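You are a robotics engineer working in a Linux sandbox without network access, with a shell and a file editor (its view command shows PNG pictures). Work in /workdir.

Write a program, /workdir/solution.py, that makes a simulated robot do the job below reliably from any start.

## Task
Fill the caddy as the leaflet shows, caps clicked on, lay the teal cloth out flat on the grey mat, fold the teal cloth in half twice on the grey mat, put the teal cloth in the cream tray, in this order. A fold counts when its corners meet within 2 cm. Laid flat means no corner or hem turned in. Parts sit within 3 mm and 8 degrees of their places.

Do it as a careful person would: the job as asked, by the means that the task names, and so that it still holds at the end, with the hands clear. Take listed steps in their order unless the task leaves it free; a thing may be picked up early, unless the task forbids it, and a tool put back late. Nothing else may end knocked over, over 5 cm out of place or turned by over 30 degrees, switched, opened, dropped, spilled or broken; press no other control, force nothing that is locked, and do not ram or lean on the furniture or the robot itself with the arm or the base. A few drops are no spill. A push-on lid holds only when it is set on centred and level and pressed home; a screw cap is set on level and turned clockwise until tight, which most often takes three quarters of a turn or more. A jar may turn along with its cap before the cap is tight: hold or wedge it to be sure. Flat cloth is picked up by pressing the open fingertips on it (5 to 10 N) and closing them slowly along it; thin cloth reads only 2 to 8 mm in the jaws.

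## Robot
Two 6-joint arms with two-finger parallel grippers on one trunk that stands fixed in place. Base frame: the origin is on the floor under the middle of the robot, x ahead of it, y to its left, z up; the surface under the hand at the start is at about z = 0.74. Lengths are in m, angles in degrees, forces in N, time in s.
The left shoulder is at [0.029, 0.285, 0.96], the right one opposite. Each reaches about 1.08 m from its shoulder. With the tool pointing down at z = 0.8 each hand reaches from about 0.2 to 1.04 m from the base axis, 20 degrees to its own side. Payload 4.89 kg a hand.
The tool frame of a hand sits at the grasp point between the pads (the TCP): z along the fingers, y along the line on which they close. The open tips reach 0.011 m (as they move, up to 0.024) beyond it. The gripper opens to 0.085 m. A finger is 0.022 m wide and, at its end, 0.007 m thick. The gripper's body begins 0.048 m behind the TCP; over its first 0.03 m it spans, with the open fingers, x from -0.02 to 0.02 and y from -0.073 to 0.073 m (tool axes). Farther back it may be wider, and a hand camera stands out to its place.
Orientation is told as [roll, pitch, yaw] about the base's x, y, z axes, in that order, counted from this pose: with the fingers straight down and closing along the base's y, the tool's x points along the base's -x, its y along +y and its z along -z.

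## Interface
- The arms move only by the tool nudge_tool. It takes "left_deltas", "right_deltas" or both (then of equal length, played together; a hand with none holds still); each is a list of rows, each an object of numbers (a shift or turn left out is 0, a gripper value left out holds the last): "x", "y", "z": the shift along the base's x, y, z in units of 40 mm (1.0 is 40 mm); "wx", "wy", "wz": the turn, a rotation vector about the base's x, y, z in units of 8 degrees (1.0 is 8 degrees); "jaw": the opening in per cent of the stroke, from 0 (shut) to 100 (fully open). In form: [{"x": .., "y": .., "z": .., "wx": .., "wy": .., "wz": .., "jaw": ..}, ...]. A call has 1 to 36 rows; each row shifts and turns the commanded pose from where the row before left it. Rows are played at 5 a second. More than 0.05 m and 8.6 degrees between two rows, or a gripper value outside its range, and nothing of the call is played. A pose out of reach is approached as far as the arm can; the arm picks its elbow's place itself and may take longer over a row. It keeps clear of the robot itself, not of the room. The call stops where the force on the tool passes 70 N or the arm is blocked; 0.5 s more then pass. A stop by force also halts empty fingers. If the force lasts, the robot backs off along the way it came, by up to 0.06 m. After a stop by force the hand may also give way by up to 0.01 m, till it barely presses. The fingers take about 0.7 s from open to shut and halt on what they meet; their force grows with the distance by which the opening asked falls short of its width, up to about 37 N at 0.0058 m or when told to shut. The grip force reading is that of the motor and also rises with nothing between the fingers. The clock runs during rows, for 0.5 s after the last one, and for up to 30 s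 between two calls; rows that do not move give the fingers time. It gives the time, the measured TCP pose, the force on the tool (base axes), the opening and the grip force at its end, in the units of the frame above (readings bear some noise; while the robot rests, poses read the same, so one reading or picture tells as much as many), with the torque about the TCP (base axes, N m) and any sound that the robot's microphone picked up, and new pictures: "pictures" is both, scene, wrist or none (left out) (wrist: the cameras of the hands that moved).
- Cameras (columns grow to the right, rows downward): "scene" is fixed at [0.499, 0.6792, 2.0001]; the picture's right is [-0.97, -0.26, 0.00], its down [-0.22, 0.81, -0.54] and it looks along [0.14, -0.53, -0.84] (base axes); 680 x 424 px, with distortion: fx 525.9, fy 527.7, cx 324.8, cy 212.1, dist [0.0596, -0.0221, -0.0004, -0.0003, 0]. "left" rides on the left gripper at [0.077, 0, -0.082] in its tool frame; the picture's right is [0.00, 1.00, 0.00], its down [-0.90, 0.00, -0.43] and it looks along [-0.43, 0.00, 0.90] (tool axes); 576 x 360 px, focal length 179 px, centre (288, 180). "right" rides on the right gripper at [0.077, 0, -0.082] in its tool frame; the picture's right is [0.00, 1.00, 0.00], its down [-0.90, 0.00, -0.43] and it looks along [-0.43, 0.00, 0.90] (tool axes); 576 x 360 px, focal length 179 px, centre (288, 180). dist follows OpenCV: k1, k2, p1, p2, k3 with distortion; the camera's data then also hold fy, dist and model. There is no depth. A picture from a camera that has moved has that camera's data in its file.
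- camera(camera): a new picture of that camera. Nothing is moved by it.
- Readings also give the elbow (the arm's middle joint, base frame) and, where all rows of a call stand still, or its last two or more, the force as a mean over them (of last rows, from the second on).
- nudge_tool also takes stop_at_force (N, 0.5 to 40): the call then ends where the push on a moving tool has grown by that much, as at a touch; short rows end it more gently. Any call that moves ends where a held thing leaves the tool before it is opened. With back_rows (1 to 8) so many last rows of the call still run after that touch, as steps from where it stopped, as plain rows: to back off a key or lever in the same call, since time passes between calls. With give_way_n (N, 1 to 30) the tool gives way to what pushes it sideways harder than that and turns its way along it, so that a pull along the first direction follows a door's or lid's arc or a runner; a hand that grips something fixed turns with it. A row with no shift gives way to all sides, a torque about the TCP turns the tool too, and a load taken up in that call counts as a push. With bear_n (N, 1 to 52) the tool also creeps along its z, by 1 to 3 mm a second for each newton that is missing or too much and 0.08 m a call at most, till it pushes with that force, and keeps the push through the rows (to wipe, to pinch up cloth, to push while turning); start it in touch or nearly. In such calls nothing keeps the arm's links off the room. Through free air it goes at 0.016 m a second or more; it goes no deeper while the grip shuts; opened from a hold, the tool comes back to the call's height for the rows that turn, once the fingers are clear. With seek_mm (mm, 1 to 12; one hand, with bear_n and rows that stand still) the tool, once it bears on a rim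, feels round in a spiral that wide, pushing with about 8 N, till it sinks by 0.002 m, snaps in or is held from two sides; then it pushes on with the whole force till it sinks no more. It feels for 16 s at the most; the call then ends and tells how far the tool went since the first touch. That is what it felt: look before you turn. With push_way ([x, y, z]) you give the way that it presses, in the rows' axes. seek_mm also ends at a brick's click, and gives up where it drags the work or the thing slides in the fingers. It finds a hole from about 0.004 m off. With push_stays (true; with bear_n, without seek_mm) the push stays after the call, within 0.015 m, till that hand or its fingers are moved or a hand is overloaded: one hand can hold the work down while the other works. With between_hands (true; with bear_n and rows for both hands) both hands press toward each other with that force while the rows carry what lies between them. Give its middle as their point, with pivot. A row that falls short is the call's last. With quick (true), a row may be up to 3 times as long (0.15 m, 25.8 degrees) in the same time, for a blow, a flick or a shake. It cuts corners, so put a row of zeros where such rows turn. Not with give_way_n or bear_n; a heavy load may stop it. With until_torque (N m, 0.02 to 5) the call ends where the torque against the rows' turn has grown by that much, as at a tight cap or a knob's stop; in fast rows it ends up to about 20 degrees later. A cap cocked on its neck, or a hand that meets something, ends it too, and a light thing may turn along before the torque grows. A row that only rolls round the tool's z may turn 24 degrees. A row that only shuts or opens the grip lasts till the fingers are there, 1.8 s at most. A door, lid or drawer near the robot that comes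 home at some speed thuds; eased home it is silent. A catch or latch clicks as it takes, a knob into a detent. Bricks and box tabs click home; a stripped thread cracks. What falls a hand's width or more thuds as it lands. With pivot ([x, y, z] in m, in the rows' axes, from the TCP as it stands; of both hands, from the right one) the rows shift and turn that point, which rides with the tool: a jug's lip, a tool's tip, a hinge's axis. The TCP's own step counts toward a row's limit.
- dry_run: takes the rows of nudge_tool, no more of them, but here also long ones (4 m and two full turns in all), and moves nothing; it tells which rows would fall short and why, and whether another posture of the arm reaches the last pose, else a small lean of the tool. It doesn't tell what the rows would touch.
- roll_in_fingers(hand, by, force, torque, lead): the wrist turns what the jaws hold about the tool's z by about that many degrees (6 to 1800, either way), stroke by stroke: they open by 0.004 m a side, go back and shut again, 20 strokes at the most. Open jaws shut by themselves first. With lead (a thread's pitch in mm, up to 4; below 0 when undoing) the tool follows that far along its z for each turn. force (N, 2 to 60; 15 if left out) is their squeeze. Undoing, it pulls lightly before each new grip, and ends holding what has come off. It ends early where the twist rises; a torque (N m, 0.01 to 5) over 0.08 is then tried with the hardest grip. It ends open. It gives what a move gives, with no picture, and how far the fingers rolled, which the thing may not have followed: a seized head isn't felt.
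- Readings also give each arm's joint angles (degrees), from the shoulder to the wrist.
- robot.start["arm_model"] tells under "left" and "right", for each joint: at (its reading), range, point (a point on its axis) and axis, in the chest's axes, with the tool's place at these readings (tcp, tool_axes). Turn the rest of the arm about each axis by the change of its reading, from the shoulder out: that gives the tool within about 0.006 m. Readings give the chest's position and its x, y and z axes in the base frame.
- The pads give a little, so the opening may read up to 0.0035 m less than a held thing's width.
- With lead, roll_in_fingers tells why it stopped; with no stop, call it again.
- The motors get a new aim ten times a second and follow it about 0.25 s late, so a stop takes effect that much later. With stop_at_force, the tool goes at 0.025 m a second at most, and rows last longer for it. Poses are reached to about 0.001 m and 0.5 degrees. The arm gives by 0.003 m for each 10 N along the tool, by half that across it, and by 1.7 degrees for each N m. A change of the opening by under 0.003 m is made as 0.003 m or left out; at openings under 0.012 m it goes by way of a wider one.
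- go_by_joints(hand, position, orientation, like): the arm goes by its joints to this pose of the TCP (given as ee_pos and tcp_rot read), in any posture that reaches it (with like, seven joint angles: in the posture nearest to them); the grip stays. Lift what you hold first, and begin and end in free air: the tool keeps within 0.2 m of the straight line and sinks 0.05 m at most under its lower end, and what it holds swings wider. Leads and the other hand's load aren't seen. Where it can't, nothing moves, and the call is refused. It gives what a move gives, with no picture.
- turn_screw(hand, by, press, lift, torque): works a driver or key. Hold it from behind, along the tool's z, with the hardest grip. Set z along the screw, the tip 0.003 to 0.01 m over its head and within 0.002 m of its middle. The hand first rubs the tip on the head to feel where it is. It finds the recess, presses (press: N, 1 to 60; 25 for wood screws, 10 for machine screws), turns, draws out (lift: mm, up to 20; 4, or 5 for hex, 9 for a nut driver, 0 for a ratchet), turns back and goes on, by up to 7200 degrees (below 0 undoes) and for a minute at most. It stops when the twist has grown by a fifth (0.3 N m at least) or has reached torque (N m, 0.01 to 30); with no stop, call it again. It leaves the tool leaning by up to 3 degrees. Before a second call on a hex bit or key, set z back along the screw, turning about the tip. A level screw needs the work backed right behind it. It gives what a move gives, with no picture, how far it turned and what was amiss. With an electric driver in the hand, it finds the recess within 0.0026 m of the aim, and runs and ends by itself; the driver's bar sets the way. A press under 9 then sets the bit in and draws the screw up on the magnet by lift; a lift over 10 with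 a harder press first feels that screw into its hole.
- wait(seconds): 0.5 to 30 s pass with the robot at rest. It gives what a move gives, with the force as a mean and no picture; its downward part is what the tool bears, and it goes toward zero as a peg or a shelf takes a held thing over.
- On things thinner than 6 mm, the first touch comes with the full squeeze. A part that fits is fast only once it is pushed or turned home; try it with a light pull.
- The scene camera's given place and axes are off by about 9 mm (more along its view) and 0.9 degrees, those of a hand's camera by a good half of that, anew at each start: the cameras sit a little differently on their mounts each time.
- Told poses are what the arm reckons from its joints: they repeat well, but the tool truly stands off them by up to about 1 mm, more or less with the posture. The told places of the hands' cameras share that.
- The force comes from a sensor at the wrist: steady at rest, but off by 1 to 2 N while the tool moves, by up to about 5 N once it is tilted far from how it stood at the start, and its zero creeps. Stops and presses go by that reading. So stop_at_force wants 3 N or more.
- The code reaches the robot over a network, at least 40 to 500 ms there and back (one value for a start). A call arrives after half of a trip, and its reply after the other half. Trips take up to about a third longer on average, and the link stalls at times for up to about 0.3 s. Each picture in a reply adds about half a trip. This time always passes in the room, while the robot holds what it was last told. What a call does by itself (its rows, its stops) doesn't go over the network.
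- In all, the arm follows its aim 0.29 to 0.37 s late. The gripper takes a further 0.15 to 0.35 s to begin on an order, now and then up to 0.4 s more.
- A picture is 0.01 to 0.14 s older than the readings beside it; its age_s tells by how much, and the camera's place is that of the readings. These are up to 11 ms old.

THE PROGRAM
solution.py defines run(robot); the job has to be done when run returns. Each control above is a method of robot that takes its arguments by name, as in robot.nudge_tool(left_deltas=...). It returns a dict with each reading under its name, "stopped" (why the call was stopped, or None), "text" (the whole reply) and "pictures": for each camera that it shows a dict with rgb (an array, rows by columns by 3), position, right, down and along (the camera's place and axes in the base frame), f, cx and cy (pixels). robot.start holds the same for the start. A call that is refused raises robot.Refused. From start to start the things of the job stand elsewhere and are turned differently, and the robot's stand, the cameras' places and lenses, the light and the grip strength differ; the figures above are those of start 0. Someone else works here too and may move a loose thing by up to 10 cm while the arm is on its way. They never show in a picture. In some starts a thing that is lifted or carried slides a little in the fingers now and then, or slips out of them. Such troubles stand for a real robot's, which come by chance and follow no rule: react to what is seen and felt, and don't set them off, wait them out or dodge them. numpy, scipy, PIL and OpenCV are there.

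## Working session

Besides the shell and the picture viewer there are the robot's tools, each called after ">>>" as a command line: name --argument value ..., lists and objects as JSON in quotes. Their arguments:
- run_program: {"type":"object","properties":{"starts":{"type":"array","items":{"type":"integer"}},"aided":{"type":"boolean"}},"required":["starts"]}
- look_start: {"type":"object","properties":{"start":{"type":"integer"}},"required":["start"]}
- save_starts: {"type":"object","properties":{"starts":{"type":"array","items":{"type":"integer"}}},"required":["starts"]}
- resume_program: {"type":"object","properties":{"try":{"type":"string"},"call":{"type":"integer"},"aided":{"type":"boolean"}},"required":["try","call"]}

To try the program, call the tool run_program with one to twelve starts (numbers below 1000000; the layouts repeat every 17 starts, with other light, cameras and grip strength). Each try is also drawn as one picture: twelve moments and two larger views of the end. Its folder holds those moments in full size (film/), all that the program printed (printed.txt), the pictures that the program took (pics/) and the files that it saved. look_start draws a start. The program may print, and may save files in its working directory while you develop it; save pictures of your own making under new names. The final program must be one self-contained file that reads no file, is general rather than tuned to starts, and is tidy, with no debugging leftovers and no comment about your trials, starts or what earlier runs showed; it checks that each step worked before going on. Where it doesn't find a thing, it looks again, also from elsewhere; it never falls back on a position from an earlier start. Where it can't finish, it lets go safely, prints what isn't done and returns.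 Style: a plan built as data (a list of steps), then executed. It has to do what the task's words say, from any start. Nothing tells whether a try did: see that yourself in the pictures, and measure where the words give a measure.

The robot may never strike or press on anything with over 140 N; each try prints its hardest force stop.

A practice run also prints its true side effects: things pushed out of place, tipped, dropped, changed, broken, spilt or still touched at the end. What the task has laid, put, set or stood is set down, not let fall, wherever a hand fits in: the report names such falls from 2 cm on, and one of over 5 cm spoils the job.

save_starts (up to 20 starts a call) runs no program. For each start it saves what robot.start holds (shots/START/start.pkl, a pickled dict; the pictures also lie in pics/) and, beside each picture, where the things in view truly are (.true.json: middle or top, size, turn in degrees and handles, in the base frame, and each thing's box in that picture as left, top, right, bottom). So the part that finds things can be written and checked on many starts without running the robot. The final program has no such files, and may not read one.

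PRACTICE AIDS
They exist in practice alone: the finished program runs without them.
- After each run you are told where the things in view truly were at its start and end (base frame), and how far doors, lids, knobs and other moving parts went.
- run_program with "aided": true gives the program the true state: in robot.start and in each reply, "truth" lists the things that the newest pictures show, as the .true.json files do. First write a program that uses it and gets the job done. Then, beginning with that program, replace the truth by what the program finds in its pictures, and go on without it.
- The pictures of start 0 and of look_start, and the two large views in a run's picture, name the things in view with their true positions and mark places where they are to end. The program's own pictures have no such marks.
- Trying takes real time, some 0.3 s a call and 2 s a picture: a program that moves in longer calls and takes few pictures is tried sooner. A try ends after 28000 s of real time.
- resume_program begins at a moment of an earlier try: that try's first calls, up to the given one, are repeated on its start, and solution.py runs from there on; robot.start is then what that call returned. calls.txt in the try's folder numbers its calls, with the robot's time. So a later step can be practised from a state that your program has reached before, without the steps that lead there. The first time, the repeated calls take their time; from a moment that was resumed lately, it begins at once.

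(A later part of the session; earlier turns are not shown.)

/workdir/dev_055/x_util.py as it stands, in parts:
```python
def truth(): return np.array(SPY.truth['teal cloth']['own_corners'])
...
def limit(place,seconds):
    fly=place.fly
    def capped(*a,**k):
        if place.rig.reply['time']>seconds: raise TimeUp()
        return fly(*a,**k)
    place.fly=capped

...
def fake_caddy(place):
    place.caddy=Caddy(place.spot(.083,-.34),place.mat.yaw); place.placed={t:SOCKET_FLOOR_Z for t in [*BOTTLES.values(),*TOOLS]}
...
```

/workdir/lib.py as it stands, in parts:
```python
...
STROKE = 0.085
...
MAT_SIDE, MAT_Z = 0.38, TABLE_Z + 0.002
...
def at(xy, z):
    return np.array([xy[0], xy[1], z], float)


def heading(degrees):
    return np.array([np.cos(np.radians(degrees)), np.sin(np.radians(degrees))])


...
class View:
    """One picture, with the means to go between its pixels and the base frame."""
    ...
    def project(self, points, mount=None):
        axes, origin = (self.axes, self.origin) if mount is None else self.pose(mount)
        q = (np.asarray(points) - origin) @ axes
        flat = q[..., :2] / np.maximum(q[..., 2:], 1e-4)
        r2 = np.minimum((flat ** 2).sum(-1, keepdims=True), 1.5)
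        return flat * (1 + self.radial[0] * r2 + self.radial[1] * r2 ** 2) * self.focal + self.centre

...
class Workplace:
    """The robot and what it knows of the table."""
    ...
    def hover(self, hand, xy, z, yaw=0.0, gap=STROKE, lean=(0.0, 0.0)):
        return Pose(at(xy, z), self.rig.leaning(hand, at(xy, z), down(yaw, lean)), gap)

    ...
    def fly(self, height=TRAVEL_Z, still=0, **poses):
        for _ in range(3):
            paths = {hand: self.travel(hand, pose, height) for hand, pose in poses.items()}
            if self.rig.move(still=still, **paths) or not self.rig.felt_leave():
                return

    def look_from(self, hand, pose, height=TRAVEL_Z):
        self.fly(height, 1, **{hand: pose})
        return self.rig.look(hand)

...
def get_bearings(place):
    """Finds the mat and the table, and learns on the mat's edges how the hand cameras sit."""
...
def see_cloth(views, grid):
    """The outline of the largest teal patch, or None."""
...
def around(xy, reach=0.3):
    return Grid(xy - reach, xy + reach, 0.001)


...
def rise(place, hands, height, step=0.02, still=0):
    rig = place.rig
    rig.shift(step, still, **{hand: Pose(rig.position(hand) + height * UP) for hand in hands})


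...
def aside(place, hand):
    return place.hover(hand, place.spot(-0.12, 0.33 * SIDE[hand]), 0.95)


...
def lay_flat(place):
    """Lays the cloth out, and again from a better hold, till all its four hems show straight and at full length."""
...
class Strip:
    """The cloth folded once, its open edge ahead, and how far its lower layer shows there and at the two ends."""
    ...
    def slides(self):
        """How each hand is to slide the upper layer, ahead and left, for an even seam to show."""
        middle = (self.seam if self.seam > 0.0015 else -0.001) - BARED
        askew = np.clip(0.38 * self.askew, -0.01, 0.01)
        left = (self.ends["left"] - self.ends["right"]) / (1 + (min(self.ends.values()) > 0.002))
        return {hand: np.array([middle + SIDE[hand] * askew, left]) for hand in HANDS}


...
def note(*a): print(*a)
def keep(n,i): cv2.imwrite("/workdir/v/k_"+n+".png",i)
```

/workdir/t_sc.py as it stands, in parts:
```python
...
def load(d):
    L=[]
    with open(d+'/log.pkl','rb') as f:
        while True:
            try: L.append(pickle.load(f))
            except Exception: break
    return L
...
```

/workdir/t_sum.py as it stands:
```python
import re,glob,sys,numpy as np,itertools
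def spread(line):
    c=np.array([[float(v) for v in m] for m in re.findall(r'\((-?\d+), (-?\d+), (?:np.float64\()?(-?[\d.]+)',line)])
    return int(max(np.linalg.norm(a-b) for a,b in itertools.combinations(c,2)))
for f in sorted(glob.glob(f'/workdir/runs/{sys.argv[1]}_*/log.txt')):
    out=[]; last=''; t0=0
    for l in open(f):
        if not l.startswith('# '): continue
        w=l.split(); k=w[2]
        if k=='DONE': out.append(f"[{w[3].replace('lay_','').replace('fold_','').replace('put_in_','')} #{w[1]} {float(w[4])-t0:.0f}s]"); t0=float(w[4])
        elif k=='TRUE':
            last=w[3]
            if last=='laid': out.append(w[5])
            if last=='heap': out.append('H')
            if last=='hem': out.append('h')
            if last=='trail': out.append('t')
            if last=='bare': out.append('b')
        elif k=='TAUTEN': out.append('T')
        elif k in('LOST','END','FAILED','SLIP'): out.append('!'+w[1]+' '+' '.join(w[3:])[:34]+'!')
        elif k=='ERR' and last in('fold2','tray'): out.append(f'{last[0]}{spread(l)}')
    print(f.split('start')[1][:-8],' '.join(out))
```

>>> run_program --starts '[1]' --aided true

```text
start 1: the program ran to its end; ended at 21 s after 2 calls; force stops 0; side effects: none; picture: runs/067_start1/film.png
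truly, at the start (base frame, m): screen spray bottle middle [0.72, -0.309, 0.782], turned -141.0 degrees; alcohol bottle middle [0.753, -0.386, 0.777], turned 63.0 degrees; lens polish bottle middle [0.852, -0.617, 0.773], turned -88.0 degrees; swab tube middle [0.757, -0.55, 0.767], turned -73.0 degrees; air blower middle [0.771, -0.476, 0.781], turned 168.0 degrees; lens brush middle [0.827, -0.538, 0.775], turned 104.0 degrees; cleaning putty pot middle [0.82, -0.338, 0.761], turned -85.0 degrees; blue bottle cap middle [0.784, -0.614, 0.75], turned -25.0 degrees; red bottle cap middle [0.69, -0.569, 0.75], turned -149.0 degrees; green bottle cap middle [0.668, -0.312, 0.75], turned 175.0 degrees; teal cloth middle [0.767, 0.227, 0.765], its own corners [[0.713, 0.309, 0.766], [0.773, 0.249, 0.741], [0.869, 0.161, 0.745], [0.732, 0.287, 0.782]], 20% lying open; grey mat top [0.883, -0.085, 0.742], turned -90.0 degrees; cream tray top [1.049, 0.277, 0.744], turned -102.0 degrees
truly, at the end (base frame, m): screen spray bottle middle [0.72, -0.309, 0.782], turned -141.0 degrees; alcohol bottle middle [0.753, -0.386, 0.777], turned 63.0 degrees; lens polish bottle middle [0.852, -0.617, 0.773], turned -88.0 degrees; swab tube middle [0.757, -0.55, 0.767], turned -73.0 degrees; air blower middle [0.771, -0.476, 0.781], turned 168.0 degrees; lens brush middle [0.827, -0.538, 0.775], turned 104.0 degrees; cleaning putty pot middle [0.82, -0.338, 0.761], turned -85.0 degrees; blue bottle cap middle [0.784, -0.614, 0.75], turned -25.0 degrees; red bottle cap middle [0.69, -0.569, 0.75], turned -149.0 degrees; green bottle cap middle [0.668, -0.312, 0.75], turned 175.0 degrees; teal cloth middle [0.767, 0.227, 0.765], its own corners [[0.713, 0.309, 0.766], [0.773,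 0.249, 0.741], [0.869, 0.161, 0.745], [0.732, 0.287, 0.782]], 20% lying open; grey mat top [0.883, -0.085, 0.742], turned -90.0 degrees; cream tray top [1.049, 0.277, 0.744], turned -102.0 degrees
14:21:58 26
```

>>> run_program --starts '[2]' --aided true

```text
start 2: the program ran to its end; ended at 21 s after 2 calls; force stops 0; side effects: none; picture: runs/068_start2/film.png
truly, at the start (base frame, m): screen spray bottle middle [0.646, -0.407, 0.782], turned -18.0 degrees; alcohol bottle middle [0.717, -0.392, 0.777], turned 152.0 degrees; lens polish bottle middle [0.716, -0.291, 0.773], turned -61.0 degrees; swab tube middle [0.741, -0.191, 0.767], turned 85.0 degrees; air blower middle [0.65, -0.312, 0.781], turned 30.0 degrees; lens brush middle [0.824, -0.183, 0.775], turned -124.0 degrees; cleaning putty pot middle [0.663, -0.192, 0.761], turned 73.0 degrees; blue bottle cap middle [0.902, -0.496, 0.75], turned -165.0 degrees; red bottle cap middle [0.752, -0.46, 0.75], turned 34.0 degrees; green bottle cap middle [0.803, -0.252, 0.75], turned -170.0 degrees; teal cloth middle [0.736, 0.402, 0.758], its own corners [[0.654, 0.459, 0.766], [0.722, 0.438, 0.741], [0.812, 0.331, 0.742], [0.713, 0.489, 0.744]], 23% lying open; grey mat top [0.833, 0.065, 0.742], turned -90.0 degrees; cream tray top [0.995, 0.4, 0.744], turned -98.0 degrees; cleaning caddy middle [0.916, -0.275, 0.75], turned -90.0 degrees
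truly, at the end (base frame, m): screen spray bottle middle [0.646, -0.407, 0.782], turned -18.0 degrees; alcohol bottle middle [0.717, -0.392, 0.777], turned 152.0 degrees; lens polish bottle middle [0.716, -0.291, 0.773], turned -61.0 degrees; swab tube middle [0.741, -0.191, 0.767], turned 85.0 degrees; air blower middle [0.65, -0.312, 0.781], turned 30.0 degrees; lens brush middle [0.824, -0.183, 0.775], turned -124.0 degrees; cleaning putty pot middle [0.663, -0.192, 0.761], turned 73.0 degrees; blue bottle cap middle [0.902, -0.496, 0.75], turned -165.0 degrees; red bottle cap middle [0.752, -0.46, 0.75], turned 34.0 degrees; green bottle cap middle [0.803, -0.252, 0.75], turned -170.0 degrees; teal cloth middle [0.736, 0.402, 0.758], its own corners [[0.654, 0.459, 0.766], [0.722, 0.438, 0.741], [0.812, 0.331, 0.742], [0.713, 0.489, 0.744]], 23% lying open; grey mat top [0.833, 0.065, 0.742], turned -90.0 degrees; cream tray top [0.995, 0.4, 0.744], turned -98.0 degrees; cleaning caddy middle [0.916, -0.275, 0.75], turned -90.0 degrees
14:23:38 33
```

```bash
cd /workdir && cat > dev/x_g2.py <<'E'
def stack_views(place,c,yaw,name):
    for back,z,lean in ((0.0,.83,0),(0.09,.80,25)):
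        v=place.look_from('left',place.hover('left',c-back*heading(yaw),z,yaw,lean=lean*heading(yaw)),.85)
        u,w=v.project(at(c,MAT_Z)).astype(int); r=50
        keep(name,cv2.resize(np.clip(v.raw[max(w-r,0):w+r,max(u-r,0):u+r,::-1],0,255).astype(np.uint8),(400,400),interpolation=cv2.INTER_CUBIC)); note('STACK',name,c,yaw)
    rise(place,['left'],.08,.04)
def packet_closeups(place):
    place.fly(right=aside(place,'right')); stack_views(place,truth()[:,:2].mean(0),place.mat.yaw-20,'cu')
def tray_closeups(place): stack_views(place,truth()[:,:2].mean(0),place.tray.yaw+20,'ct')
def run(robot):
    global CLOTHLOG
    CLOTHLOG=False
    place=Workplace(robot); rig=place.rig
    get_bearings(place); fake_caddy(place); limit(place,520)
    try:
        lay_flat(place); note('DONE lay_flat',rig.reply['time']); del place.fly
        for step in (fold_once,fold_again,packet_closeups,put_in_tray,tray_closeups):
            step(place); note('DONE',step.__name__,rig.reply['time'])
    except (TimeUp,Lost) as e: note('END',repr(e))
E
grep -n "opener(" dev/x_util.py | cut -c1-80; ./mk.sh dev/x_util.py dev/x_g2.py; python3 undef.py; python3 - <<'E'
import pickle,time
import lib
from lib import *
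lib.note=print; lib.show=lambda *a:0; lib.errors=lambda *a:0
for name,n,yaw,pics,c in pickle.load(open('/tmp/seam.pkl','rb'))[58:66]:
    views=[View(p,cam,STROKE) for h,p,cam in pics]
    mid=c[:,:2].mean(0)-.07*heading(yaw)
    lib.look_along=lambda *a:(views,see_cloth(views,around(mid,.25)))
    class P: spot=lambda *a:0
    t=time.time(); s=Strip(P,mid,yaw); print(s.slides(),round(time.time()-t,1))
E
for s in 107 108 109 110 111 112 113 114 115 116 117 118 119 120 121 122; do echo -n "$s:$((s%17)) "; done
```

```text
83:        c=truth(); s.place=place; s.side=SIDE[opener(place)]
undefined {'opener'}
strip [0.15188504 0.29388572 0.1474308  0.29514452] 60.3 bared [6.5        7.50763359 8.5       ] ends [2.15517241 1.15      ]
{'left': array([-0.00025618,  0.00100517]), 'right': array([0.00126382, 0.00100517])} 0.3
strip [0.16197626 0.29186165 0.14580794 0.30668026] -60.4 bared [28.   14.25  0.5 ] ends [1.35 8.85]
{'left': array([ 0.01725, -0.0075 ]), 'right': array([-0.00275, -0.0075 ])} 0.3
strip [0.1497182  0.29541796 0.1529644  0.29499057] -62.1 bared [17.         12.22912418 11.5       ] ends [2.0989893  2.34482759]
{'left': array([ 0.00731912, -0.00012292]), 'right': array([ 0.00313912, -0.00012292])} 0.3
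strip [0.145667   0.29646663 0.15216546 0.29694948] -62.3 bared [10.  9.  8.] ends [2.725      0.84482759]
{'left': array([0.00276   , 0.00188017]), 'right': array([0.00124   , 0.00188017])} 0.2
strip [0.14556025 0.29477957 0.15079738 0.2953076 ] -62.3 bared [8.5        7.49236641 6.5       ] ends [2.35 2.  ]
{'left': array([0.00125237, 0.00035   ]), 'right': array([-0.00026763,  0.00035   ])} 0.2
strip [0.15011198 0.29383753 0.15115251 0.29398513] -60.3 bared [0. 0. 0.] ends [1.81034483 0.07758621]
{'left': array([-0.008     ,  0.00173276]), 'right': array([-0.008     ,  0.00173276])} 0.2
strip [0.14904944 0.29279067 0.15027363 0.29246086] -59.4 bared [8.5 9.  9.5] ends [0.075      2.34453032]
{'left': array([ 0.00162   , -0.00226953]), 'right': array([ 0.00238   , -0.00226953])} 0.3
strip [0.15360456 0.29733458 0.15106038 0.2986209 ] -72.4 bared [ 3.         -0.51116513  0.        ] ends [6.68965517 0.07758621]
{'left': array([-0.00686   ,  0.00661207]), 'right': array([-0.00914   ,  0.00661207])} 0.3
107:5 108:6 109:7 110:8 111:9 112:10 113:11 114:12 115:13 116:14 117:15 118:16 119:0 120:1 121:2 122:3 
```

>>> run_program --starts '[107,108,109,111,112,114,116,117,118,120,121,122]' --aided true

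```text
start 107: the program ran to its end; ended at 521 s after 256 calls; force stops 0; side effects: sc cloth is still touched; picture: runs/069_start107/film.png
truly, at the start (base frame, m): screen spray bottle middle [0.743, -0.333, 0.782], turned 13.0 degrees; alcohol bottle middle [0.811, -0.322, 0.777], turned 167.0 degrees; lens polish bottle middle [0.717, -0.506, 0.773], turned -28.0 degrees; swab tube middle [0.867, -0.52, 0.767], turned 122.0 degrees; air blower middle [0.781, -0.56, 0.781], turned 139.0 degrees; lens brush middle [0.755, -0.389, 0.775], turned -7.0 degrees; cleaning putty pot middle [0.656, -0.282, 0.761], turned -2.0 degrees; blue bottle cap middle [0.652, -0.392, 0.75], turned -123.0 degrees; red bottle cap middle [0.647, -0.466, 0.75], turned -33.0 degrees; green bottle cap middle [0.824, -0.263, 0.75], turned -74.0 degrees; teal cloth middle [0.689, 0.223, 0.764], its own corners [[0.62, 0.293, 0.744], [0.69, 0.248, 0.741], [0.764, 0.205, 0.741], [0.67, 0.3, 0.76]], 19% lying open; grey mat top [0.833, -0.035, 0.742], turned -90.0 degrees; cream tray top [1.012, 0.296, 0.744], turned -83.0 degrees; cream tray middle [1.012, 0.296, 0.751], turned -83.0 degrees
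truly, at the end (base frame, m): screen spray bottle middle [0.743, -0.333, 0.782], turned 13.0 degrees; alcohol bottle middle [0.811, -0.322, 0.777], turned 167.0 degrees; lens polish bottle middle [0.717, -0.506, 0.773], turned -28.0 degrees; swab tube middle [0.867, -0.52, 0.767], turned 122.0 degrees; air blower middle [0.781, -0.56, 0.781], turned 139.0 degrees; cleaning putty pot middle [0.656, -0.282, 0.761], turned -2.0 degrees; red bottle cap middle [0.647, -0.466, 0.75], turned -33.0 degrees; green bottle cap middle [0.824, -0.263, 0.75], turned -74.0 degrees; teal cloth middle [0.65, -0.026, 0.725], its own corners [[0.8, -0.149, 0.743], [0.582, -0.165, 0.654], [0.584, 0.08, 0.626], [0.719, 0.091, 0.745]], 57% lying open; grey mat top [0.833, -0.035, 0.742], turned -90.0 degrees; cream tray top [1.012, 0.296, 0.744], turned -83.0 degrees; cleaning caddy middle [0.916, -0.375, 0.75], turned -90.0 degrees; leaflet middle [1.141, -0.192, 0.873], turned -94.0 degrees
real 1957

start 108: the program ran to its end; ended at 526 s after 272 calls; force stops 0; side effects: none; picture: runs/069_start108/film.png
truly, at the start (base frame, m): screen spray bottle middle [0.807, -0.356, 0.782], turned 97.0 degrees; alcohol bottle middle [0.812, -0.21, 0.777], turned -8.0 degrees; lens polish bottle middle [0.758, -0.285, 0.773], turned -44.0 degrees; swab tube middle [0.841, -0.509, 0.767], turned -12.0 degrees; air blower middle [0.659, -0.441, 0.781], turned 175.0 degrees; lens brush middle [0.788, -0.559, 0.775], turned -22.0 degrees; cleaning putty pot middle [0.667, -0.505, 0.761], turned 120.0 degrees; blue bottle cap middle [0.654, -0.317, 0.75], turned 66.0 degrees; red bottle cap middle [0.807, -0.459, 0.75], turned 38.0 degrees; green bottle cap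 middle [0.701, -0.299, 0.75], turned 94.0 degrees; teal cloth middle [0.691, 0.324, 0.757], its own corners [[0.619, 0.401, 0.771], [0.673, 0.343, 0.741], [0.772, 0.308, 0.741], [0.677, 0.413, 0.741]], 27% lying open; grey mat top [0.833, 0.015, 0.742], turned -90.0 degrees; cream tray top [0.978, 0.345, 0.744], turned -100.0 degrees
truly, at the end (base frame, m): screen spray bottle middle [0.807, -0.356, 0.782], turned 97.0 degrees; alcohol bottle middle [0.812, -0.21, 0.777], turned -8.0 degrees; lens polish bottle middle [0.758, -0.285, 0.773], turned -44.0 degrees; swab tube middle [0.841, -0.509, 0.767], turned -12.0 degrees; lens brush middle [0.788, -0.559, 0.775], turned -22.0 degrees; cleaning putty pot middle [0.667, -0.505, 0.761], turned 120.0 degrees; blue bottle cap middle [0.654, -0.317, 0.75], turned 66.0 degrees; red bottle cap middle [0.807, -0.459, 0.75], turned 38.0 degrees; green bottle cap middle [0.701, -0.299, 0.75], turned 94.0 degrees; teal cloth middle [0.81, 0.013, 0.744], its own corners [[0.955, 0.161, 0.745], [0.956, -0.129, 0.743], [0.664, -0.135, 0.743], [0.674, 0.135, 0.753]], 100% lying open; grey mat top [0.833, 0.015, 0.742], turned -90.0 degrees; cream tray top [0.978, 0.345, 0.744], turned -100.0 degrees; leaflet middle [1.135, -0.154, 0.873], turned -90.0 degrees; cleaning caddy middle [0.916, -0.325, 0.75], turned -90.0 degrees; cream tray middle [0.978, 0.345, 0.751], turned -100.0 degrees
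real 1992

start 109: the program ran to its end; ended at 495 s after 243 calls; force stops 0; side effects: none; picture: runs/069_start109/film.png
truly, at the start (base frame, m): screen spray bottle middle [0.615, -0.354, 0.782], turned -11.0 degrees; alcohol bottle middle [0.666, -0.18, 0.777], turned 173.0 degrees; lens polish bottle middle [0.626, -0.241, 0.773], turned 179.0 degrees; swab tube middle [0.533, -0.264, 0.767], turned -130.0 degrees; air blower middle [0.706, -0.242, 0.781], turned 11.0 degrees; lens brush middle [0.672, -0.406, 0.775], turned -35.0 degrees; cleaning putty pot middle [0.598, -0.175, 0.761], turned -55.0 degrees; blue bottle cap middle [0.645, -0.291, 0.75], turned -116.0 degrees; red bottle cap middle [0.551, -0.386, 0.75], turned -134.0 degrees; green bottle cap middle [0.708, -0.36, 0.75], turned 160.0 degrees; teal cloth middle [0.618, 0.364, 0.759], its own corners [[0.577, 0.454, 0.775], [0.615, 0.402, 0.741], [0.693, 0.324, 0.741], [0.624, 0.435, 0.76]], 24% lying open; grey mat top [0.733, 0.065, 0.742], turned -90.0 degrees; cream tray top [0.875, 0.391, 0.744], turned -86.0 degrees; cleaning caddy middle [0.816, -0.275, 0.75], turned -90.0 degrees; cream tray middle [0.875, 0.391, 0.751], turned -86.0 degrees
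truly, at the end (base frame, m): screen spray bottle middle [0.615, -0.354, 0.782], turned -11.0 degrees; alcohol bottle middle [0.666, -0.18, 0.777], turned 173.0 degrees; lens polish bottle middle [0.626, -0.241, 0.773], turned 179.0 degrees; swab tube middle [0.533, -0.264, 0.767], turned -130.0 degrees; air blower middle [0.706, -0.242, 0.781], turned 11.0 degrees; lens brush middle [0.672, -0.406, 0.775], turned -35.0 degrees; cleaning putty pot middle [0.598, -0.175, 0.761], turned -55.0 degrees; blue bottle cap middle [0.645, -0.291, 0.75], turned -116.0 degrees; red bottle cap middle [0.551, -0.386, 0.75], turned -134.0 degrees; green bottle cap middle [0.708, -0.36, 0.75], turned 160.0 degrees; teal cloth middle [0.868, 0.384, 0.749], its own corners [[0.794, 0.338, 0.745], [0.794, 0.324, 0.746], [0.782, 0.323, 0.75], [0.784, 0.334, 0.75]], 27% lying open; grey mat top [0.733, 0.065, 0.742], turned -90.0 degrees; cream tray top [0.875, 0.391, 0.744], turned -86.0 degrees; cream tray middle [0.875, 0.391, 0.751], turned -86.0 degrees; cleaning caddy middle [0.816, -0.275, 0.75], turned -90.0 degrees
real 1494

start 111: the program ran to its end; ended at 524 s after 270 calls; force stops 0; side effects: sc cloth is still touched; picture: runs/069_start111/film.png
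truly, at the start (base frame, m): screen spray bottle middle [0.751, -0.272, 0.782], turned -121.0 degrees; alcohol bottle middle [0.712, -0.367, 0.777], turned 155.0 degrees; lens polish bottle middle [0.605, -0.204, 0.773], turned 103.0 degrees; swab tube middle [0.634, -0.461, 0.767], turned 117.0 degrees; air blower middle [0.828, -0.5, 0.781], turned 37.0 degrees; lens brush middle [0.622, -0.34, 0.775], turned 50.0 degrees; cleaning putty pot middle [0.659, -0.265, 0.761], turned -142.0 degrees; blue bottle cap middle [0.733, -0.207, 0.75], turned 71.0 degrees; red bottle cap middle [0.677, -0.196, 0.75], turned -13.0 degrees; green bottle cap middle [0.776, -0.369, 0.75], turned -93.0 degrees; teal cloth middle [0.647, 0.339, 0.765], its own corners [[0.576, 0.415, 0.757], [0.645, 0.382, 0.741], [0.709, 0.347, 0.741], [0.615, 0.407, 0.779]], 17% lying open; grey mat top [0.783, 0.065, 0.742], turned -90.0 degrees; cream tray top [0.999, 0.407, 0.744], turned -116.0 degrees; cleaning caddy middle [0.866, -0.275, 0.75], turned -90.0 degrees
truly, at the end (base frame, m): screen spray bottle middle [0.751, -0.272, 0.782], turned -121.0 degrees; alcohol bottle middle [0.712, -0.367, 0.777], turned 155.0 degrees; lens polish bottle middle [0.605, -0.204, 0.773], turned 103.0 degrees; swab tube middle [0.634, -0.461, 0.767], turned 117.0 degrees; air blower middle [0.828, -0.5, 0.781], turned 37.0 degrees; lens brush middle [0.622, -0.34, 0.775], turned 50.0 degrees; cleaning putty pot middle [0.659, -0.265, 0.761], turned -142.0 degrees; blue bottle cap middle [0.733, -0.207, 0.75], turned 71.0 degrees; red bottle cap middle [0.677, -0.196, 0.75], turned -13.0 degrees; green bottle cap middle [0.776, -0.369, 0.75], turned -93.0 degrees; teal cloth middle [0.63,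 0.089, 0.744], its own corners [[0.787, -0.036, 0.743], [0.751, 0.181, 0.746], [0.528, 0.213, 0.738], [0.517, -0.045, 0.701]], 71% lying open; grey mat top [0.783, 0.065, 0.742], turned -90.0 degrees; cream tray top [0.999, 0.407, 0.744], turned -116.0 degrees; cleaning caddy middle [0.866, -0.275, 0.75], turned -90.0 degrees
real 2105

start 112: the program ran to its end; ended at 430 s after 244 calls; force stops 0; side effects: none; picture: runs/069_start112/film.png
truly, at the start (base frame, m): screen spray bottle middle [0.743, -0.486, 0.782], turned 3.0 degrees; alcohol bottle middle [0.676, -0.164, 0.777], turned -158.0 degrees; lens polish bottle middle [0.702, -0.321, 0.773], turned 51.0 degrees; swab tube middle [0.689, -0.421, 0.767], turned 135.0 degrees; air blower middle [0.522, -0.279, 0.781], turned -37.0 degrees; lens brush middle [0.606, -0.316, 0.775], turned 105.0 degrees; cleaning putty pot middle [0.595, -0.215, 0.761], turned -142.0 degrees; blue bottle cap middle [0.598, -0.396, 0.75], turned -140.0 degrees; red bottle cap middle [0.542, -0.376, 0.75], turned 25.0 degrees; green bottle cap middle [0.581, -0.151, 0.75], turned -156.0 degrees; teal cloth middle [0.611, 0.397, 0.763], its own corners [[0.53, 0.443, 0.763], [0.61, 0.407, 0.741], [0.709, 0.412, 0.744], [0.563, 0.445, 0.756]], 20% lying open; grey mat top [0.733, 0.065, 0.742], turned -90.0 degrees; cream tray top [0.98, 0.382, 0.744], turned -105.0 degrees; cleaning caddy middle [0.816, -0.275, 0.75], turned -90.0 degrees
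truly, at the end (base frame, m): screen spray bottle middle [0.743, -0.486, 0.782], turned 3.0 degrees; alcohol bottle middle [0.676, -0.164, 0.777], turned -158.0 degrees; lens polish bottle middle [0.702, -0.321, 0.773], turned 51.0 degrees; swab tube middle [0.689, -0.421, 0.767], turned 135.0 degrees; air blower middle [0.522, -0.279, 0.781], turned -37.0 degrees; lens brush middle [0.606, -0.316, 0.775], turned 105.0 degrees; cleaning putty pot middle [0.595, -0.215, 0.761], turned -142.0 degrees; blue bottle cap middle [0.598, -0.396, 0.75], turned -140.0 degrees; red bottle cap middle [0.542, -0.376, 0.75], turned 25.0 degrees; green bottle cap middle [0.581, -0.151, 0.75], turned -156.0 degrees; teal cloth middle [0.957, 0.381, 0.749], its own corners [[0.871, 0.366, 0.763], [0.87, 0.362, 0.769], [0.87, 0.356, 0.768], [0.871, 0.358, 0.769]], 26% lying open; grey mat top [0.733, 0.065, 0.742], turned -90.0 degrees; cream tray top [0.98, 0.382, 0.744], turned -105.0 degrees; cream tray middle [0.98, 0.382, 0.751], turned -105.0 degrees; cleaning caddy middle [0.816, -0.275, 0.75], turned -90.0 degrees
real 1410

start 114: the program ran to its end; ended at 491 s after 286 calls; force stops 0; side effects: sc brush on the floor; picture: runs/069_start114/film.png
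truly, at the start (base frame, m): screen spray bottle middle [0.728, -0.409, 0.782], turned 172.0 degrees; alcohol bottle middle [0.74, -0.166, 0.777], turned -139.0 degrees; lens polish bottle middle [0.574, -0.242, 0.773], turned -117.0 degrees; swab tube middle [0.606, -0.501, 0.767], turned -85.0 degrees; air blower middle [0.876, -0.453, 0.781], turned -71.0 degrees; lens brush middle [0.579, -0.025, 0.775], turned 119.0 degrees; cleaning putty pot middle [0.631, -0.217, 0.761], turned 17.0 degrees; blue bottle cap middle [0.642, -0.291, 0.75], turned -170.0 degrees; red bottle cap middle [0.665, -0.375, 0.75], turned 179.0 degrees; green bottle cap middle [0.711, -0.305, 0.75], turned 47.0 degrees; teal cloth middle [0.636, 0.337, 0.758], its own corners [[0.553, 0.402, 0.742], [0.619, 0.356, 0.741], [0.725, 0.314, 0.741], [0.572, 0.397, 0.756]], 21% lying open; grey mat top [0.783, 0.065, 0.742], turned -90.0 degrees; cream tray top [0.974, 0.402, 0.744], turned -107.0 degrees; cleaning caddy middle [0.866, -0.275, 0.75], turned -90.0 degrees
truly, at the end (base frame, m): screen spray bottle middle [0.728, -0.409, 0.782], turned 172.0 degrees; alcohol bottle middle [0.74, -0.166, 0.777], turned -139.0 degrees; lens polish bottle middle [0.574, -0.242, 0.773], turned -117.0 degrees; swab tube middle [0.606, -0.501, 0.767], turned -85.0 degrees; air blower middle [0.876, -0.453, 0.781], turned -71.0 degrees; lens brush middle [1.079, 0.097, 0.011], turned 86.0 degrees; cleaning putty pot middle [0.631, -0.217, 0.761], turned 17.0 degrees; blue bottle cap middle [0.642, -0.291, 0.75], turned -170.0 degrees; red bottle cap middle [0.665, -0.375, 0.75], turned 179.0 degrees; green bottle cap middle [0.711, -0.305, 0.75], turned 47.0 degrees; teal cloth middle [0.988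, 0.402, 0.749], its own corners [[0.902, 0.376, 0.745], [0.904, 0.365, 0.762], [0.887, 0.371, 0.745], [0.898, 0.367, 0.745]], 27% lying open; grey mat top [0.783, 0.065, 0.742], turned -90.0 degrees; cream tray top [0.974, 0.402, 0.744], turned -107.0 degrees; cream tray middle [0.974, 0.402, 0.751], turned -107.0 degrees; cleaning caddy middle [0.866, -0.275, 0.75], turned -90.0 degrees; leaflet middle [1.077, -0.188, 0.873], turned -101.0 degrees
real 1835

start 116: the program ran to its end; ended at 388 s after 226 calls; force stops 0; side effects: none; picture: runs/069_start116/film.png
truly, at the start (base frame, m): screen spray bottle middle [0.678, -0.398, 0.782], turned -91.0 degrees; alcohol bottle middle [0.641, -0.214, 0.777], turned 58.0 degrees; lens polish bottle middle [0.582, -0.369, 0.773], turned 125.0 degrees; swab tube middle [0.714, -0.17, 0.767], turned 81.0 degrees; air blower middle [0.655, -0.486, 0.781], turned -39.0 degrees; lens brush middle [0.665, -0.164, 0.775], turned 32.0 degrees; cleaning putty pot middle [0.524, -0.178, 0.761], turned -19.0 degrees; blue bottle cap middle [0.711, -0.317, 0.75], turned 133.0 degrees; red bottle cap middle [0.551, -0.25, 0.75], turned -120.0 degrees; green bottle cap middle [0.581, -0.182, 0.75], turned 171.0 degrees; teal cloth middle [0.605, 0.377, 0.768], its own corners [[0.522, 0.433, 0.754], [0.607, 0.398, 0.741], [0.68, 0.398, 0.741], [0.551, 0.402, 0.77]], 18% lying open; grey mat top [0.733, 0.065, 0.742], turned -90.0 degrees; cream tray top [0.879, 0.39, 0.744], turned -88.0 degrees; cream tray middle [0.879, 0.39, 0.751], turned -88.0 degrees; cleaning caddy middle [0.816, -0.275, 0.75], turned -90.0 degrees
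truly, at the end (base frame, m): screen spray bottle middle [0.678, -0.398, 0.782], turned -91.0 degrees; alcohol bottle middle [0.641, -0.214, 0.777], turned 58.0 degrees; lens polish bottle middle [0.582, -0.369, 0.773], turned 125.0 degrees; swab tube middle [0.714, -0.17, 0.767], turned 81.0 degrees; air blower middle [0.655, -0.486, 0.781], turned -39.0 degrees; lens brush middle [0.665, -0.164, 0.775], turned 32.0 degrees; cleaning putty pot middle [0.524, -0.178, 0.761], turned -19.0 degrees; blue bottle cap middle [0.711, -0.317, 0.75], turned 133.0 degrees; red bottle cap middle [0.551, -0.25, 0.75], turned -120.0 degrees; green bottle cap middle [0.581, -0.182, 0.75], turned 171.0 degrees; teal cloth middle [0.692, 0.035, 0.754], its own corners [[0.641, 0.137, 0.743], [0.672, -0.002, 0.746], [0.63, 0.04, 0.743], [0.647, 0.122, 0.744]], 30% lying open; grey mat top [0.733, 0.065, 0.742], turned -90.0 degrees; cream tray top [0.879, 0.39, 0.744], turned -88.0 degrees; cleaning caddy middle [0.816, -0.275, 0.75], turned -90.0 degrees; cream tray middle [0.879, 0.39, 0.751], turned -88.0 degrees; leaflet middle [1.071, -0.177, 0.873], turned -93.0 degrees
real 1373

start 117: the program ran to its end; ended at 349 s after 178 calls; force stops 0; side effects: none; picture: runs/069_start117/film.png
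truly, at the start (base frame, m): screen spray bottle middle [0.516, -0.259, 0.782], turned 153.0 degrees; alcohol bottle middle [0.475, -0.084, 0.777], turned 68.0 degrees; lens polish bottle middle [0.594, -0.261, 0.773], turned -44.0 degrees; swab tube middle [0.649, -0.192, 0.767], turned 93.0 degrees; air blower middle [0.717, -0.451, 0.781], turned -179.0 degrees; lens brush middle [0.558, -0.411, 0.775], turned -10.0 degrees; cleaning putty pot middle [0.575, -0.472, 0.761], turned 35.0 degrees; blue bottle cap middle [0.665, -0.3, 0.75], turned 0.0 degrees; red bottle cap middle [0.572, -0.205, 0.75], turned -3.0 degrees; green bottle cap middle [0.584, -0.162, 0.75], turned -105.0 degrees; teal cloth middle [0.571, 0.354, 0.757], its own corners [[0.522, 0.441, 0.771], [0.562, 0.385, 0.741], [0.692, 0.29, 0.747], [0.561, 0.446, 0.745]], 28% lying open; grey mat top [0.683, 0.065, 0.742], turned -90.0 degrees; cream tray top [0.846, 0.427, 0.744], turned -86.0 degrees; cleaning caddy middle [0.766, -0.275, 0.75], turned -90.0 degrees; cream tray middle [0.846, 0.427, 0.751], turned -86.0 degrees
truly, at the end (base frame, m): screen spray bottle middle [0.516, -0.259, 0.782], turned 153.0 degrees; alcohol bottle middle [0.474, -0.085, 0.777], turned 69.0 degrees; lens polish bottle middle [0.594, -0.261, 0.773], turned -44.0 degrees; swab tube middle [0.649, -0.192, 0.767], turned 93.0 degrees; air blower middle [0.717, -0.451, 0.781], turned -179.0 degrees; lens brush middle [0.558, -0.411, 0.775], turned -10.0 degrees; cleaning putty pot middle [0.575, -0.472, 0.761], turned 35.0 degrees; blue bottle cap middle [0.665, -0.3, 0.75], turned 0.0 degrees; red bottle cap middle [0.572, -0.205, 0.75], turned -3.0 degrees; green bottle cap middle [0.584, -0.162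, 0.75], turned -105.0 degrees; teal cloth middle [0.643, 0.039, 0.752], its own corners [[0.595, 0.141, 0.743], [0.625, 0.006, 0.744], [0.583, 0.089, 0.743], [0.59, 0.129, 0.743]], 30% lying open; grey mat top [0.683, 0.065, 0.742], turned -90.0 degrees; cream tray top [0.846, 0.427, 0.744], turned -86.0 degrees; cleaning caddy middle [0.766, -0.275, 0.75], turned -90.0 degrees; leaflet middle [1.011, -0.03, 0.873], turned -93.0 degrees; cream tray middle [0.846, 0.427, 0.751], turned -86.0 degrees
real 1214

start 118: the program ran to its end; ended at 409 s after 249 calls; force stops 0; side effects: none; picture: runs/069_start118/film.png
truly, at the start (base frame, m): screen spray bottle middle [0.4, -0.202, 0.782], turned 111.0 degrees; alcohol bottle middle [0.39, -0.541, 0.777], turned 146.0 degrees; lens polish bottle middle [0.33, -0.411, 0.773], turned -72.0 degrees; swab tube middle [0.537, -0.507, 0.767], turned 158.0 degrees; air blower middle [0.447, -0.273, 0.781], turned 55.0 degrees; lens brush middle [0.607, -0.514, 0.775], turned -146.0 degrees; cleaning putty pot middle [0.455, -0.347, 0.761], turned -37.0 degrees; blue bottle cap middle [0.315, -0.317, 0.75], turned 83.0 degrees; red bottle cap middle [0.287, -0.209, 0.75], turned -22.0 degrees; green bottle cap middle [0.336, -0.254, 0.75], turned -61.0 degrees; teal cloth middle [0.345, 0.334, 0.761], its own corners [[0.3, 0.419, 0.748], [0.362, 0.371, 0.741], [0.435, 0.283, 0.745], [0.291, 0.373, 0.749]], 20% lying open; grey mat top [0.483, 0.015, 0.742], turned -90.0 degrees; cream tray top [0.646, 0.337, 0.744], turned -107.0 degrees; cleaning caddy middle [0.566, -0.325, 0.75], turned -90.0 degrees; leaflet middle [0.808, -0.093, 0.873], turned -87.0 degrees; cream tray middle [0.646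, 0.337, 0.751], turned -107.0 degrees
truly, at the end (base frame, m): screen spray bottle middle [0.404, -0.213, 0.782], turned 120.0 degrees; alcohol bottle middle [0.39, -0.541, 0.777], turned 146.0 degrees; lens polish bottle middle [0.33, -0.411, 0.773], turned -72.0 degrees; swab tube middle [0.537, -0.507, 0.767], turned 158.0 degrees; air blower middle [0.447, -0.273, 0.781], turned 55.0 degrees; lens brush middle [0.607, -0.514, 0.775], turned -146.0 degrees; cleaning putty pot middle [0.455, -0.347, 0.761], turned -37.0 degrees; blue bottle cap middle [0.315, -0.317, 0.75], turned 83.0 degrees; red bottle cap middle [0.287, -0.209, 0.75], turned -22.0 degrees; green bottle cap middle [0.336, -0.254, 0.75], turned -61.0 degrees; teal cloth middle [0.646, 0.34, 0.748], its own corners [[0.555, 0.301, 0.751], [0.56, 0.31, 0.745], [0.557, 0.3, 0.745], [0.553, 0.303, 0.746]], 27% lying open; grey mat top [0.483, 0.015, 0.742], turned -90.0 degrees; cream tray top [0.646, 0.337, 0.744], turned -107.0 degrees; cream tray middle [0.646, 0.337, 0.751], turned -107.0 degrees; cleaning caddy middle [0.566, -0.325, 0.75], turned -90.0 degrees
real 1481

start 120: the program ran to its end; ended at 394 s after 220 calls; force stops 0; side effects: none; picture: runs/069_start120/film.png
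truly, at the start (base frame, m): screen spray bottle middle [0.72, -0.309, 0.782], turned -141.0 degrees; alcohol bottle middle [0.753, -0.386, 0.777], turned 63.0 degrees; lens polish bottle middle [0.852, -0.617, 0.773], turned -88.0 degrees; swab tube middle [0.757, -0.55, 0.767], turned -73.0 degrees; air blower middle [0.771, -0.476, 0.781], turned 168.0 degrees; lens brush middle [0.827, -0.538, 0.775], turned 104.0 degrees; cleaning putty pot middle [0.82, -0.338, 0.761], turned -85.0 degrees; blue bottle cap middle [0.784, -0.614, 0.75], turned -25.0 degrees; red bottle cap middle [0.69, -0.569, 0.75], turned -149.0 degrees; green bottle cap middle [0.668, -0.312, 0.75], turned 175.0 degrees; teal cloth middle [0.767, 0.227, 0.765], its own corners [[0.713, 0.309, 0.766], [0.773, 0.249, 0.741], [0.869, 0.161, 0.745], [0.732, 0.287, 0.782]], 20% lying open; grey mat top [0.883, -0.085, 0.742], turned -90.0 degrees; cream tray top [1.049, 0.277, 0.744], turned -102.0 degrees; cleaning caddy middle [0.966, -0.425, 0.75], turned -90.0 degrees
truly, at the end (base frame, m): screen spray bottle middle [0.72, -0.309, 0.782], turned -141.0 degrees; alcohol bottle middle [0.753, -0.386, 0.777], turned 63.0 degrees; lens polish bottle middle [0.852, -0.617, 0.773], turned -88.0 degrees; swab tube middle [0.757, -0.55, 0.767], turned -73.0 degrees; air blower middle [0.771, -0.476, 0.781], turned 168.0 degrees; lens brush middle [0.827, -0.538, 0.775], turned 104.0 degrees; cleaning putty pot middle [0.82, -0.338, 0.761], turned -85.0 degrees; blue bottle cap middle [0.784, -0.614, 0.75], turned -25.0 degrees; red bottle cap middle [0.69, -0.569, 0.75], turned -149.0 degrees; green bottle cap middle [0.668, -0.312, 0.75], turned 175.0 degrees; teal cloth middle [0.829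, -0.082, 0.75], its own corners [[0.764, -0.02, 0.743], [0.761, -0.027, 0.759], [0.75, -0.012, 0.746], [0.758, -0.02, 0.744]], 26% lying open; grey mat top [0.883, -0.085, 0.742], turned -90.0 degrees; cream tray top [1.049, 0.277, 0.744], turned -102.0 degrees; cleaning caddy middle [0.966, -0.425, 0.75], turned -90.0 degrees; leaflet middle [1.208, -0.147, 0.873], turned -88.0 degrees; cream tray middle [1.049, 0.277, 0.751], turned -102.0 degrees
real 1284

start 121: the program ran to its end; ended at 562 s after 269 calls; force stops 0; side effects: sc cloth is still touched; picture: runs/069_start121/film.png
truly, at the start (base frame, m): screen spray bottle middle [0.646, -0.407, 0.782], turned -18.0 degrees; alcohol bottle middle [0.717, -0.392, 0.777], turned 152.0 degrees; lens polish bottle middle [0.716, -0.291, 0.773], turned -61.0 degrees; swab tube middle [0.741, -0.19, 0.767], turned 85.0 degrees; air blower middle [0.65, -0.312, 0.781], turned 30.0 degrees; lens brush middle [0.824, -0.183, 0.775], turned -124.0 degrees; cleaning putty pot middle [0.663, -0.191, 0.761], turned 73.0 degrees; blue bottle cap middle [0.903, -0.496, 0.75], turned -165.0 degrees; red bottle cap middle [0.752, -0.46, 0.75], turned 34.0 degrees; green bottle cap middle [0.803, -0.252, 0.75], turned -170.0 degrees; teal cloth middle [0.736, 0.403, 0.758], its own corners [[0.654, 0.459, 0.766], [0.722, 0.438, 0.741], [0.812, 0.332, 0.742], [0.713, 0.489, 0.744]], 23% lying open; grey mat top [0.833, 0.065, 0.742], turned -90.0 degrees; cream tray top [0.995, 0.4, 0.744], turned -98.0 degrees; cleaning caddy middle [0.916, -0.275, 0.75], turned -90.0 degrees
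truly, at the end (base frame, m): screen spray bottle middle [0.646, -0.407, 0.782], turned -18.0 degrees; alcohol bottle middle [0.717, -0.392, 0.777], turned 152.0 degrees; lens polish bottle middle [0.716, -0.291, 0.773], turned -61.0 degrees; swab tube middle [0.741, -0.19, 0.767], turned 85.0 degrees; air blower middle [0.65, -0.312, 0.781], turned 30.0 degrees; lens brush middle [0.824, -0.183, 0.775], turned -124.0 degrees; cleaning putty pot middle [0.663, -0.191, 0.761], turned 73.0 degrees; blue bottle cap middle [0.903, -0.496, 0.75], turned -165.0 degrees; red bottle cap middle [0.752, -0.46, 0.75], turned 34.0 degrees; green bottle cap middle [0.803, -0.252, 0.75], turned -170.0 degrees; teal cloth middle [0.735, 0.067, 0.751], its own corners [[0.836, 0.025, 0.743], [0.676, -0.084, 0.744], [0.856, 0.092, 0.743], [0.685, 0.219, 0.743]], 42% lying open; grey mat top [0.833, 0.065, 0.742], turned -90.0 degrees; cream tray top [0.995, 0.4, 0.744], turned -98.0 degrees; cleaning caddy middle [0.916, -0.275, 0.75], turned -90.0 degrees; cream tray middle [0.995, 0.4, 0.751], turned -98.0 degrees
real 2140

start 122: the program ran to its end; ended at 526 s after 234 calls; force stops 0; side effects: sc cloth is still touched; picture: runs/069_start122/film.png
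truly, at the start (base frame, m): screen spray bottle middle [0.772, -0.375, 0.782], turned 143.0 degrees; alcohol bottle middle [0.735, -0.279, 0.777], turned 78.0 degrees; lens polish bottle middle [0.691, -0.362, 0.773], turned 37.0 degrees; swab tube middle [0.892, -0.569, 0.767], turned -48.0 degrees; air blower middle [0.727, -0.447, 0.781], turned -86.0 degrees; lens brush middle [0.683, -0.307, 0.775], turned -26.0 degrees; cleaning putty pot middle [0.629, -0.23, 0.761], turned 98.0 degrees; blue bottle cap middle [0.744, -0.525, 0.75], turned -5.0 degrees; red bottle cap middle [0.817, -0.449, 0.75], turned 125.0 degrees; green bottle cap middle [0.637, -0.335, 0.75], turned -133.0 degrees; teal cloth middle [0.73, 0.28, 0.765], its own corners [[0.668, 0.359, 0.746], [0.735, 0.299, 0.741], [0.822, 0.249, 0.742], [0.703, 0.342, 0.765]], 18% lying open; grey mat top [0.833, -0.035, 0.742], turned -90.0 degrees; cream tray top [1.031, 0.293, 0.744], turned -89.0 degrees; cleaning caddy middle [0.916, -0.375, 0.75], turned -90.0 degrees
truly, at the end (base frame, m): alcohol bottle middle [0.733, -0.285, 0.777], turned 83.0 degrees; lens polish bottle middle [0.691, -0.362, 0.773], turned 37.0 degrees; swab tube middle [0.892, -0.569, 0.767], turned -48.0 degrees; lens brush middle [0.683, -0.307, 0.775], turned -26.0 degrees; cleaning putty pot middle [0.629, -0.23, 0.761], turned 98.0 degrees; blue bottle cap middle [0.744, -0.525, 0.75], turned -5.0 degrees; red bottle cap middle [0.817, -0.449, 0.75], turned 125.0 degrees; green bottle cap middle [0.637, -0.335, 0.75], turned -133.0 degrees; teal cloth middle [0.674, -0.037, 0.731], its own corners [[0.801, -0.181, 0.757], [0.596, -0.173, 0.671], [0.585, 0.107, 0.663], [0.805, 0.107, 0.743]], 76% lying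 open; grey mat top [0.833, -0.035, 0.742], turned -90.0 degrees; cream tray top [1.031, 0.293, 0.744], turned -89.0 degrees; cleaning caddy middle [0.916, -0.375, 0.75], turned -90.0 degrees; leaflet middle [1.164, -0.127, 0.873], turned -91.0 degrees
real 1940
```

```bash
cd /workdir; python3 t_sum.py 069; grep -h -E "^# [0-9]+ (curl|intray)" runs/069_*/log.txt | awk '$3=="curl"{printf "%s/%s ",$5,$6} $3=="intray"{print "\n",$0}'
```

```text
107 0.19 H t t 0.68 H t t t t t !256 TimeUp()!
108 0.27 H t !43 the cloth slipped from the fingers! 0.26 H t t t t 0.99 T 1.0 h !272 TimeUp()!
109 0.24 H t 0.84 h 0.99 T 1.0 [flat #151 310s] [once #168 44s] b b f16 [again #204 66s] [packet_closeups #210 11s] f16 f18 f18 f18 f19 f18 t19 [tray #238 55s] [tray_closeups #243 8s]
111 0.17 H t t t t t t t t t !270 TimeUp()!
112 0.2 H t t 0.95 h 1.0 [flat #153 274s] [once #170 40s] b b f13 [again #205 56s] [packet_closeups #211 8s] f13 f11 f10 f10 f11 f11 t10 [tray #239 46s] [tray_closeups #244 6s]
114 0.21 H t t t t 0.97 T 1.0 [flat #180 318s] [once #204 54s] b b b f22 [again #247 63s] [packet_closeups #253 8s] f22 f22 f23 f24 f22 f24 t24 [tray #281 42s] [tray_closeups #286 6s]
116 0.18 H t t 1.0 h 1.0 [flat #166 282s] [once #183 40s] b b b f142 !226 Lost('the second fold is askew')!
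117 0.28 H t t 1.0 [flat #125 243s] [once #143 44s] b b f138 !178 Lost('the second fold is askew')!
118 0.2 H t t t 1.0 [flat #140 247s] [once #157 37s] b b b b f15 [again #210 72s] [packet_closeups #216 8s] f15 f9 f9 f8 f10 f11 t11 [tray #244 40s] [tray_closeups #249 6s]
120 0.2 H t t 0.97 T 0.99 [flat #136 251s] [once #153 40s] b b b b f22 [again #204 77s] [packet_closeups #210 9s] f22 !220 Lost("the hand doesn't get to the !
121 0.23 H t t t t t t t t !269 TimeUp()!
122 0.18 H t t t t t 0.99 h !234 TimeUp()!
7.2/11 3.7/5 -4.8/1 9.6/11 
 # 238 intray [0.1489 0.1537 0.1522 0.1575] 0.0021 [0.0971 0.1058] at [-0.0008 -0.0109] -15
-1.8/1 -0.6/1 
 # 239 intray [0.1557 0.1578 0.1511 0.1439] 0.0044 [0.093  0.1049] at [-0.009  -0.0091] -20
8.1/11 -1.5/1 
 # 281 intray [0.1516 0.1513 0.1547 0.1549] 0.0018 [0.0899 0.0885] at [0.0032 0.0026] -9
9.2/12 -2.7/2 -4.1/1 2.6/4 -5.8/1 -2.9/2 1.4/3 0.5/2 
 # 244 intray [0.1477 0.1513 0.1501 0.1526] 0.0025 [0.0841 0.0886] at [0.0054 0.0063] -4
8.6/11 7.0/8 12.5/16 10.1/1 
```

```bash
cd /workdir && for s in 111 121 107 122; do echo == $s; grep -E "^# [0-9]+ (trail|stretch|edge|LOST|gaps)" runs/069_start$s/log.txt | cut -d' ' -f2- | sed -e "s/np.float64//g" -e "s/[{}'():,]//g" -e 's/left/L/g;s/right/R/g' | awk '$2=="gaps"{printf " g%s",$4; next} {printf " | %s",$0}'; echo; done
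```

```text
== 111
 g0.0024 | 35 trail 0.32 88 l 2 79 g0.0036 | 49 stretch 0.31 1.8 0.0 l 2 84 r 0 35 g0.0028 | 70 stretch 0.265 2.1 0.4 l 2 70 r 1 38 | 78 edge 0.06 0.245 | 87 trail 0.287 89 l 2 80 g0.0024 | 105 trail 0.28 93 r 0 38 g0.002 | 119 stretch 0.27 1.4 0.4 l 2 74 r 0 38 | 129 trail 0.246 77 l 2 73 g0.0044 | 147 trail 0.224 96 r 0 36 g0.0024 | 165 trail 0.292 92 l 2 40 g0.0024 | 177 stretch 0.256 1.2 0.3 l 2 39 r 1 33 | 187 trail 0.263 71 r 0 75 g0.0024 | 205 trail 0.3 98 l 2 50 g0.0024 | 217 stretch 0.265 1.0 0.3 l 2 50 r 0 35 | 227 trail 0.353 70 r 0 35 g0.002 | 238 stretch 0.3 1.5 0.5 l 2 19 r 0 36 g0.0024 | 262 stretch 0.254 3.6 0.4 l 2 30 r 3 18 | 270 edge 0.164 0.254
== 121
 g0.0032 | 35 trail 0.315 76 l 3 26 g0.0047 | 47 stretch 0.274 1.0 0.4 l 3 25 r 1 44 | 57 trail 0.32 88 r 1 42 g0.0021 | 69 stretch 0.286 1.1 0.2 l 3 37 r 1 41 | 79 trail 0.327 91 l 3 37 g0.0029 | 93 stretch 0.326 2.6 0.4 l 3 37 r 1 72 g0.0 g0.0032 | 120 stretch 0.206 2.2 0.6 l 3 36 r 0 34 | 128 edge -0.013 0.279 | 137 trail 0.292 90 l 3 37 g0.0025 | 155 trail 0.352 86 r 2 37 g0.0 g0.0025 | 174 stretch 0.32 1.3 0.3 l 0 27 r 2 36 g0.0021 | 195 stretch 0.249 1.6 0.4 l 0 26 r 1 35 | 203 edge -0.015 0.323 | 212 trail 0.28 94 l 0 25 g0.0025 | 230 trail 0.273 95 r 1 59 g0.0025 | 248 trail 0.302 88 l 3 37 g0.0025 | 263 stretch 0.301 1.1 0.4 l 3 37 r 1 41
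== 107
 g0.0032 | 35 trail 0.289 80 l 2 48 g0.0024 | 47 stretch 0.25 1.0 0.0 l 2 54 r 0 41 | 57 trail 0.343 95 r 0 41 g0.0028 | 71 stretch 0.34 2.0 0.2 l 2 31 r 0 40 g0.0024 | 92 stretch 0.26 5.1 0.0 l 2 34 r 1 35 | 100 edge 0.148 0.208 g0.0024 | 128 trail 0.264 92 r 0 27 g0.008 | 146 trail 0.241 53 l 2 7 g0.0032 | 164 trail 0.301 84 r 0 39 g0.0028 | 177 stretch 0.275 1.3 0.0 l 2 59 r 0 40 | 187 trail 0.309 44 l 2 63 g0.0028 | 200 stretch 0.29 1.1 0.1 l 2 58 r 0 29 | 210 trail 0.348 103 r 0 30 g0.0024 | 222 stretch 0.317 1.3 0.1 l 2 42 r 0 29 g0.0024 | 243 stretch 0.261 5.5 0.1 l 2 45 r 1 33 | 251 edge 0.104 0.255
== 122
 g0.0024 | 35 trail 0.275 91 l 2 87 g0.0028 | 53 trail 0.215 108 r 0 39 g0.0024 | 71 trail 0.316 125 l 3 32 g0.0024 | 84 stretch 0.294 1.2 0.0 l 3 32 r 1 30 g0.0028 | 105 stretch 0.229 1.7 0.1 l 3 29 r 0 39 | 113 edge -0.025 0.275 | 122 trail 0.325 117 l 3 30 g0.0028 | 140 trail 0.347 103 r 1 24 g0.0028 | 153 stretch 0.328 1.0 -0.1 l 3 28 r 1 24 g0.0028 | 174 stretch 0.257 5.1 -0.3 l 3 26 r 2 38 | 182 edge 0.158 0.292 g0.0024 | 221 stretch 0.248 2.2 -0.2 l 2 33 r 1 31 | 229 edge 0.161 0.293
```

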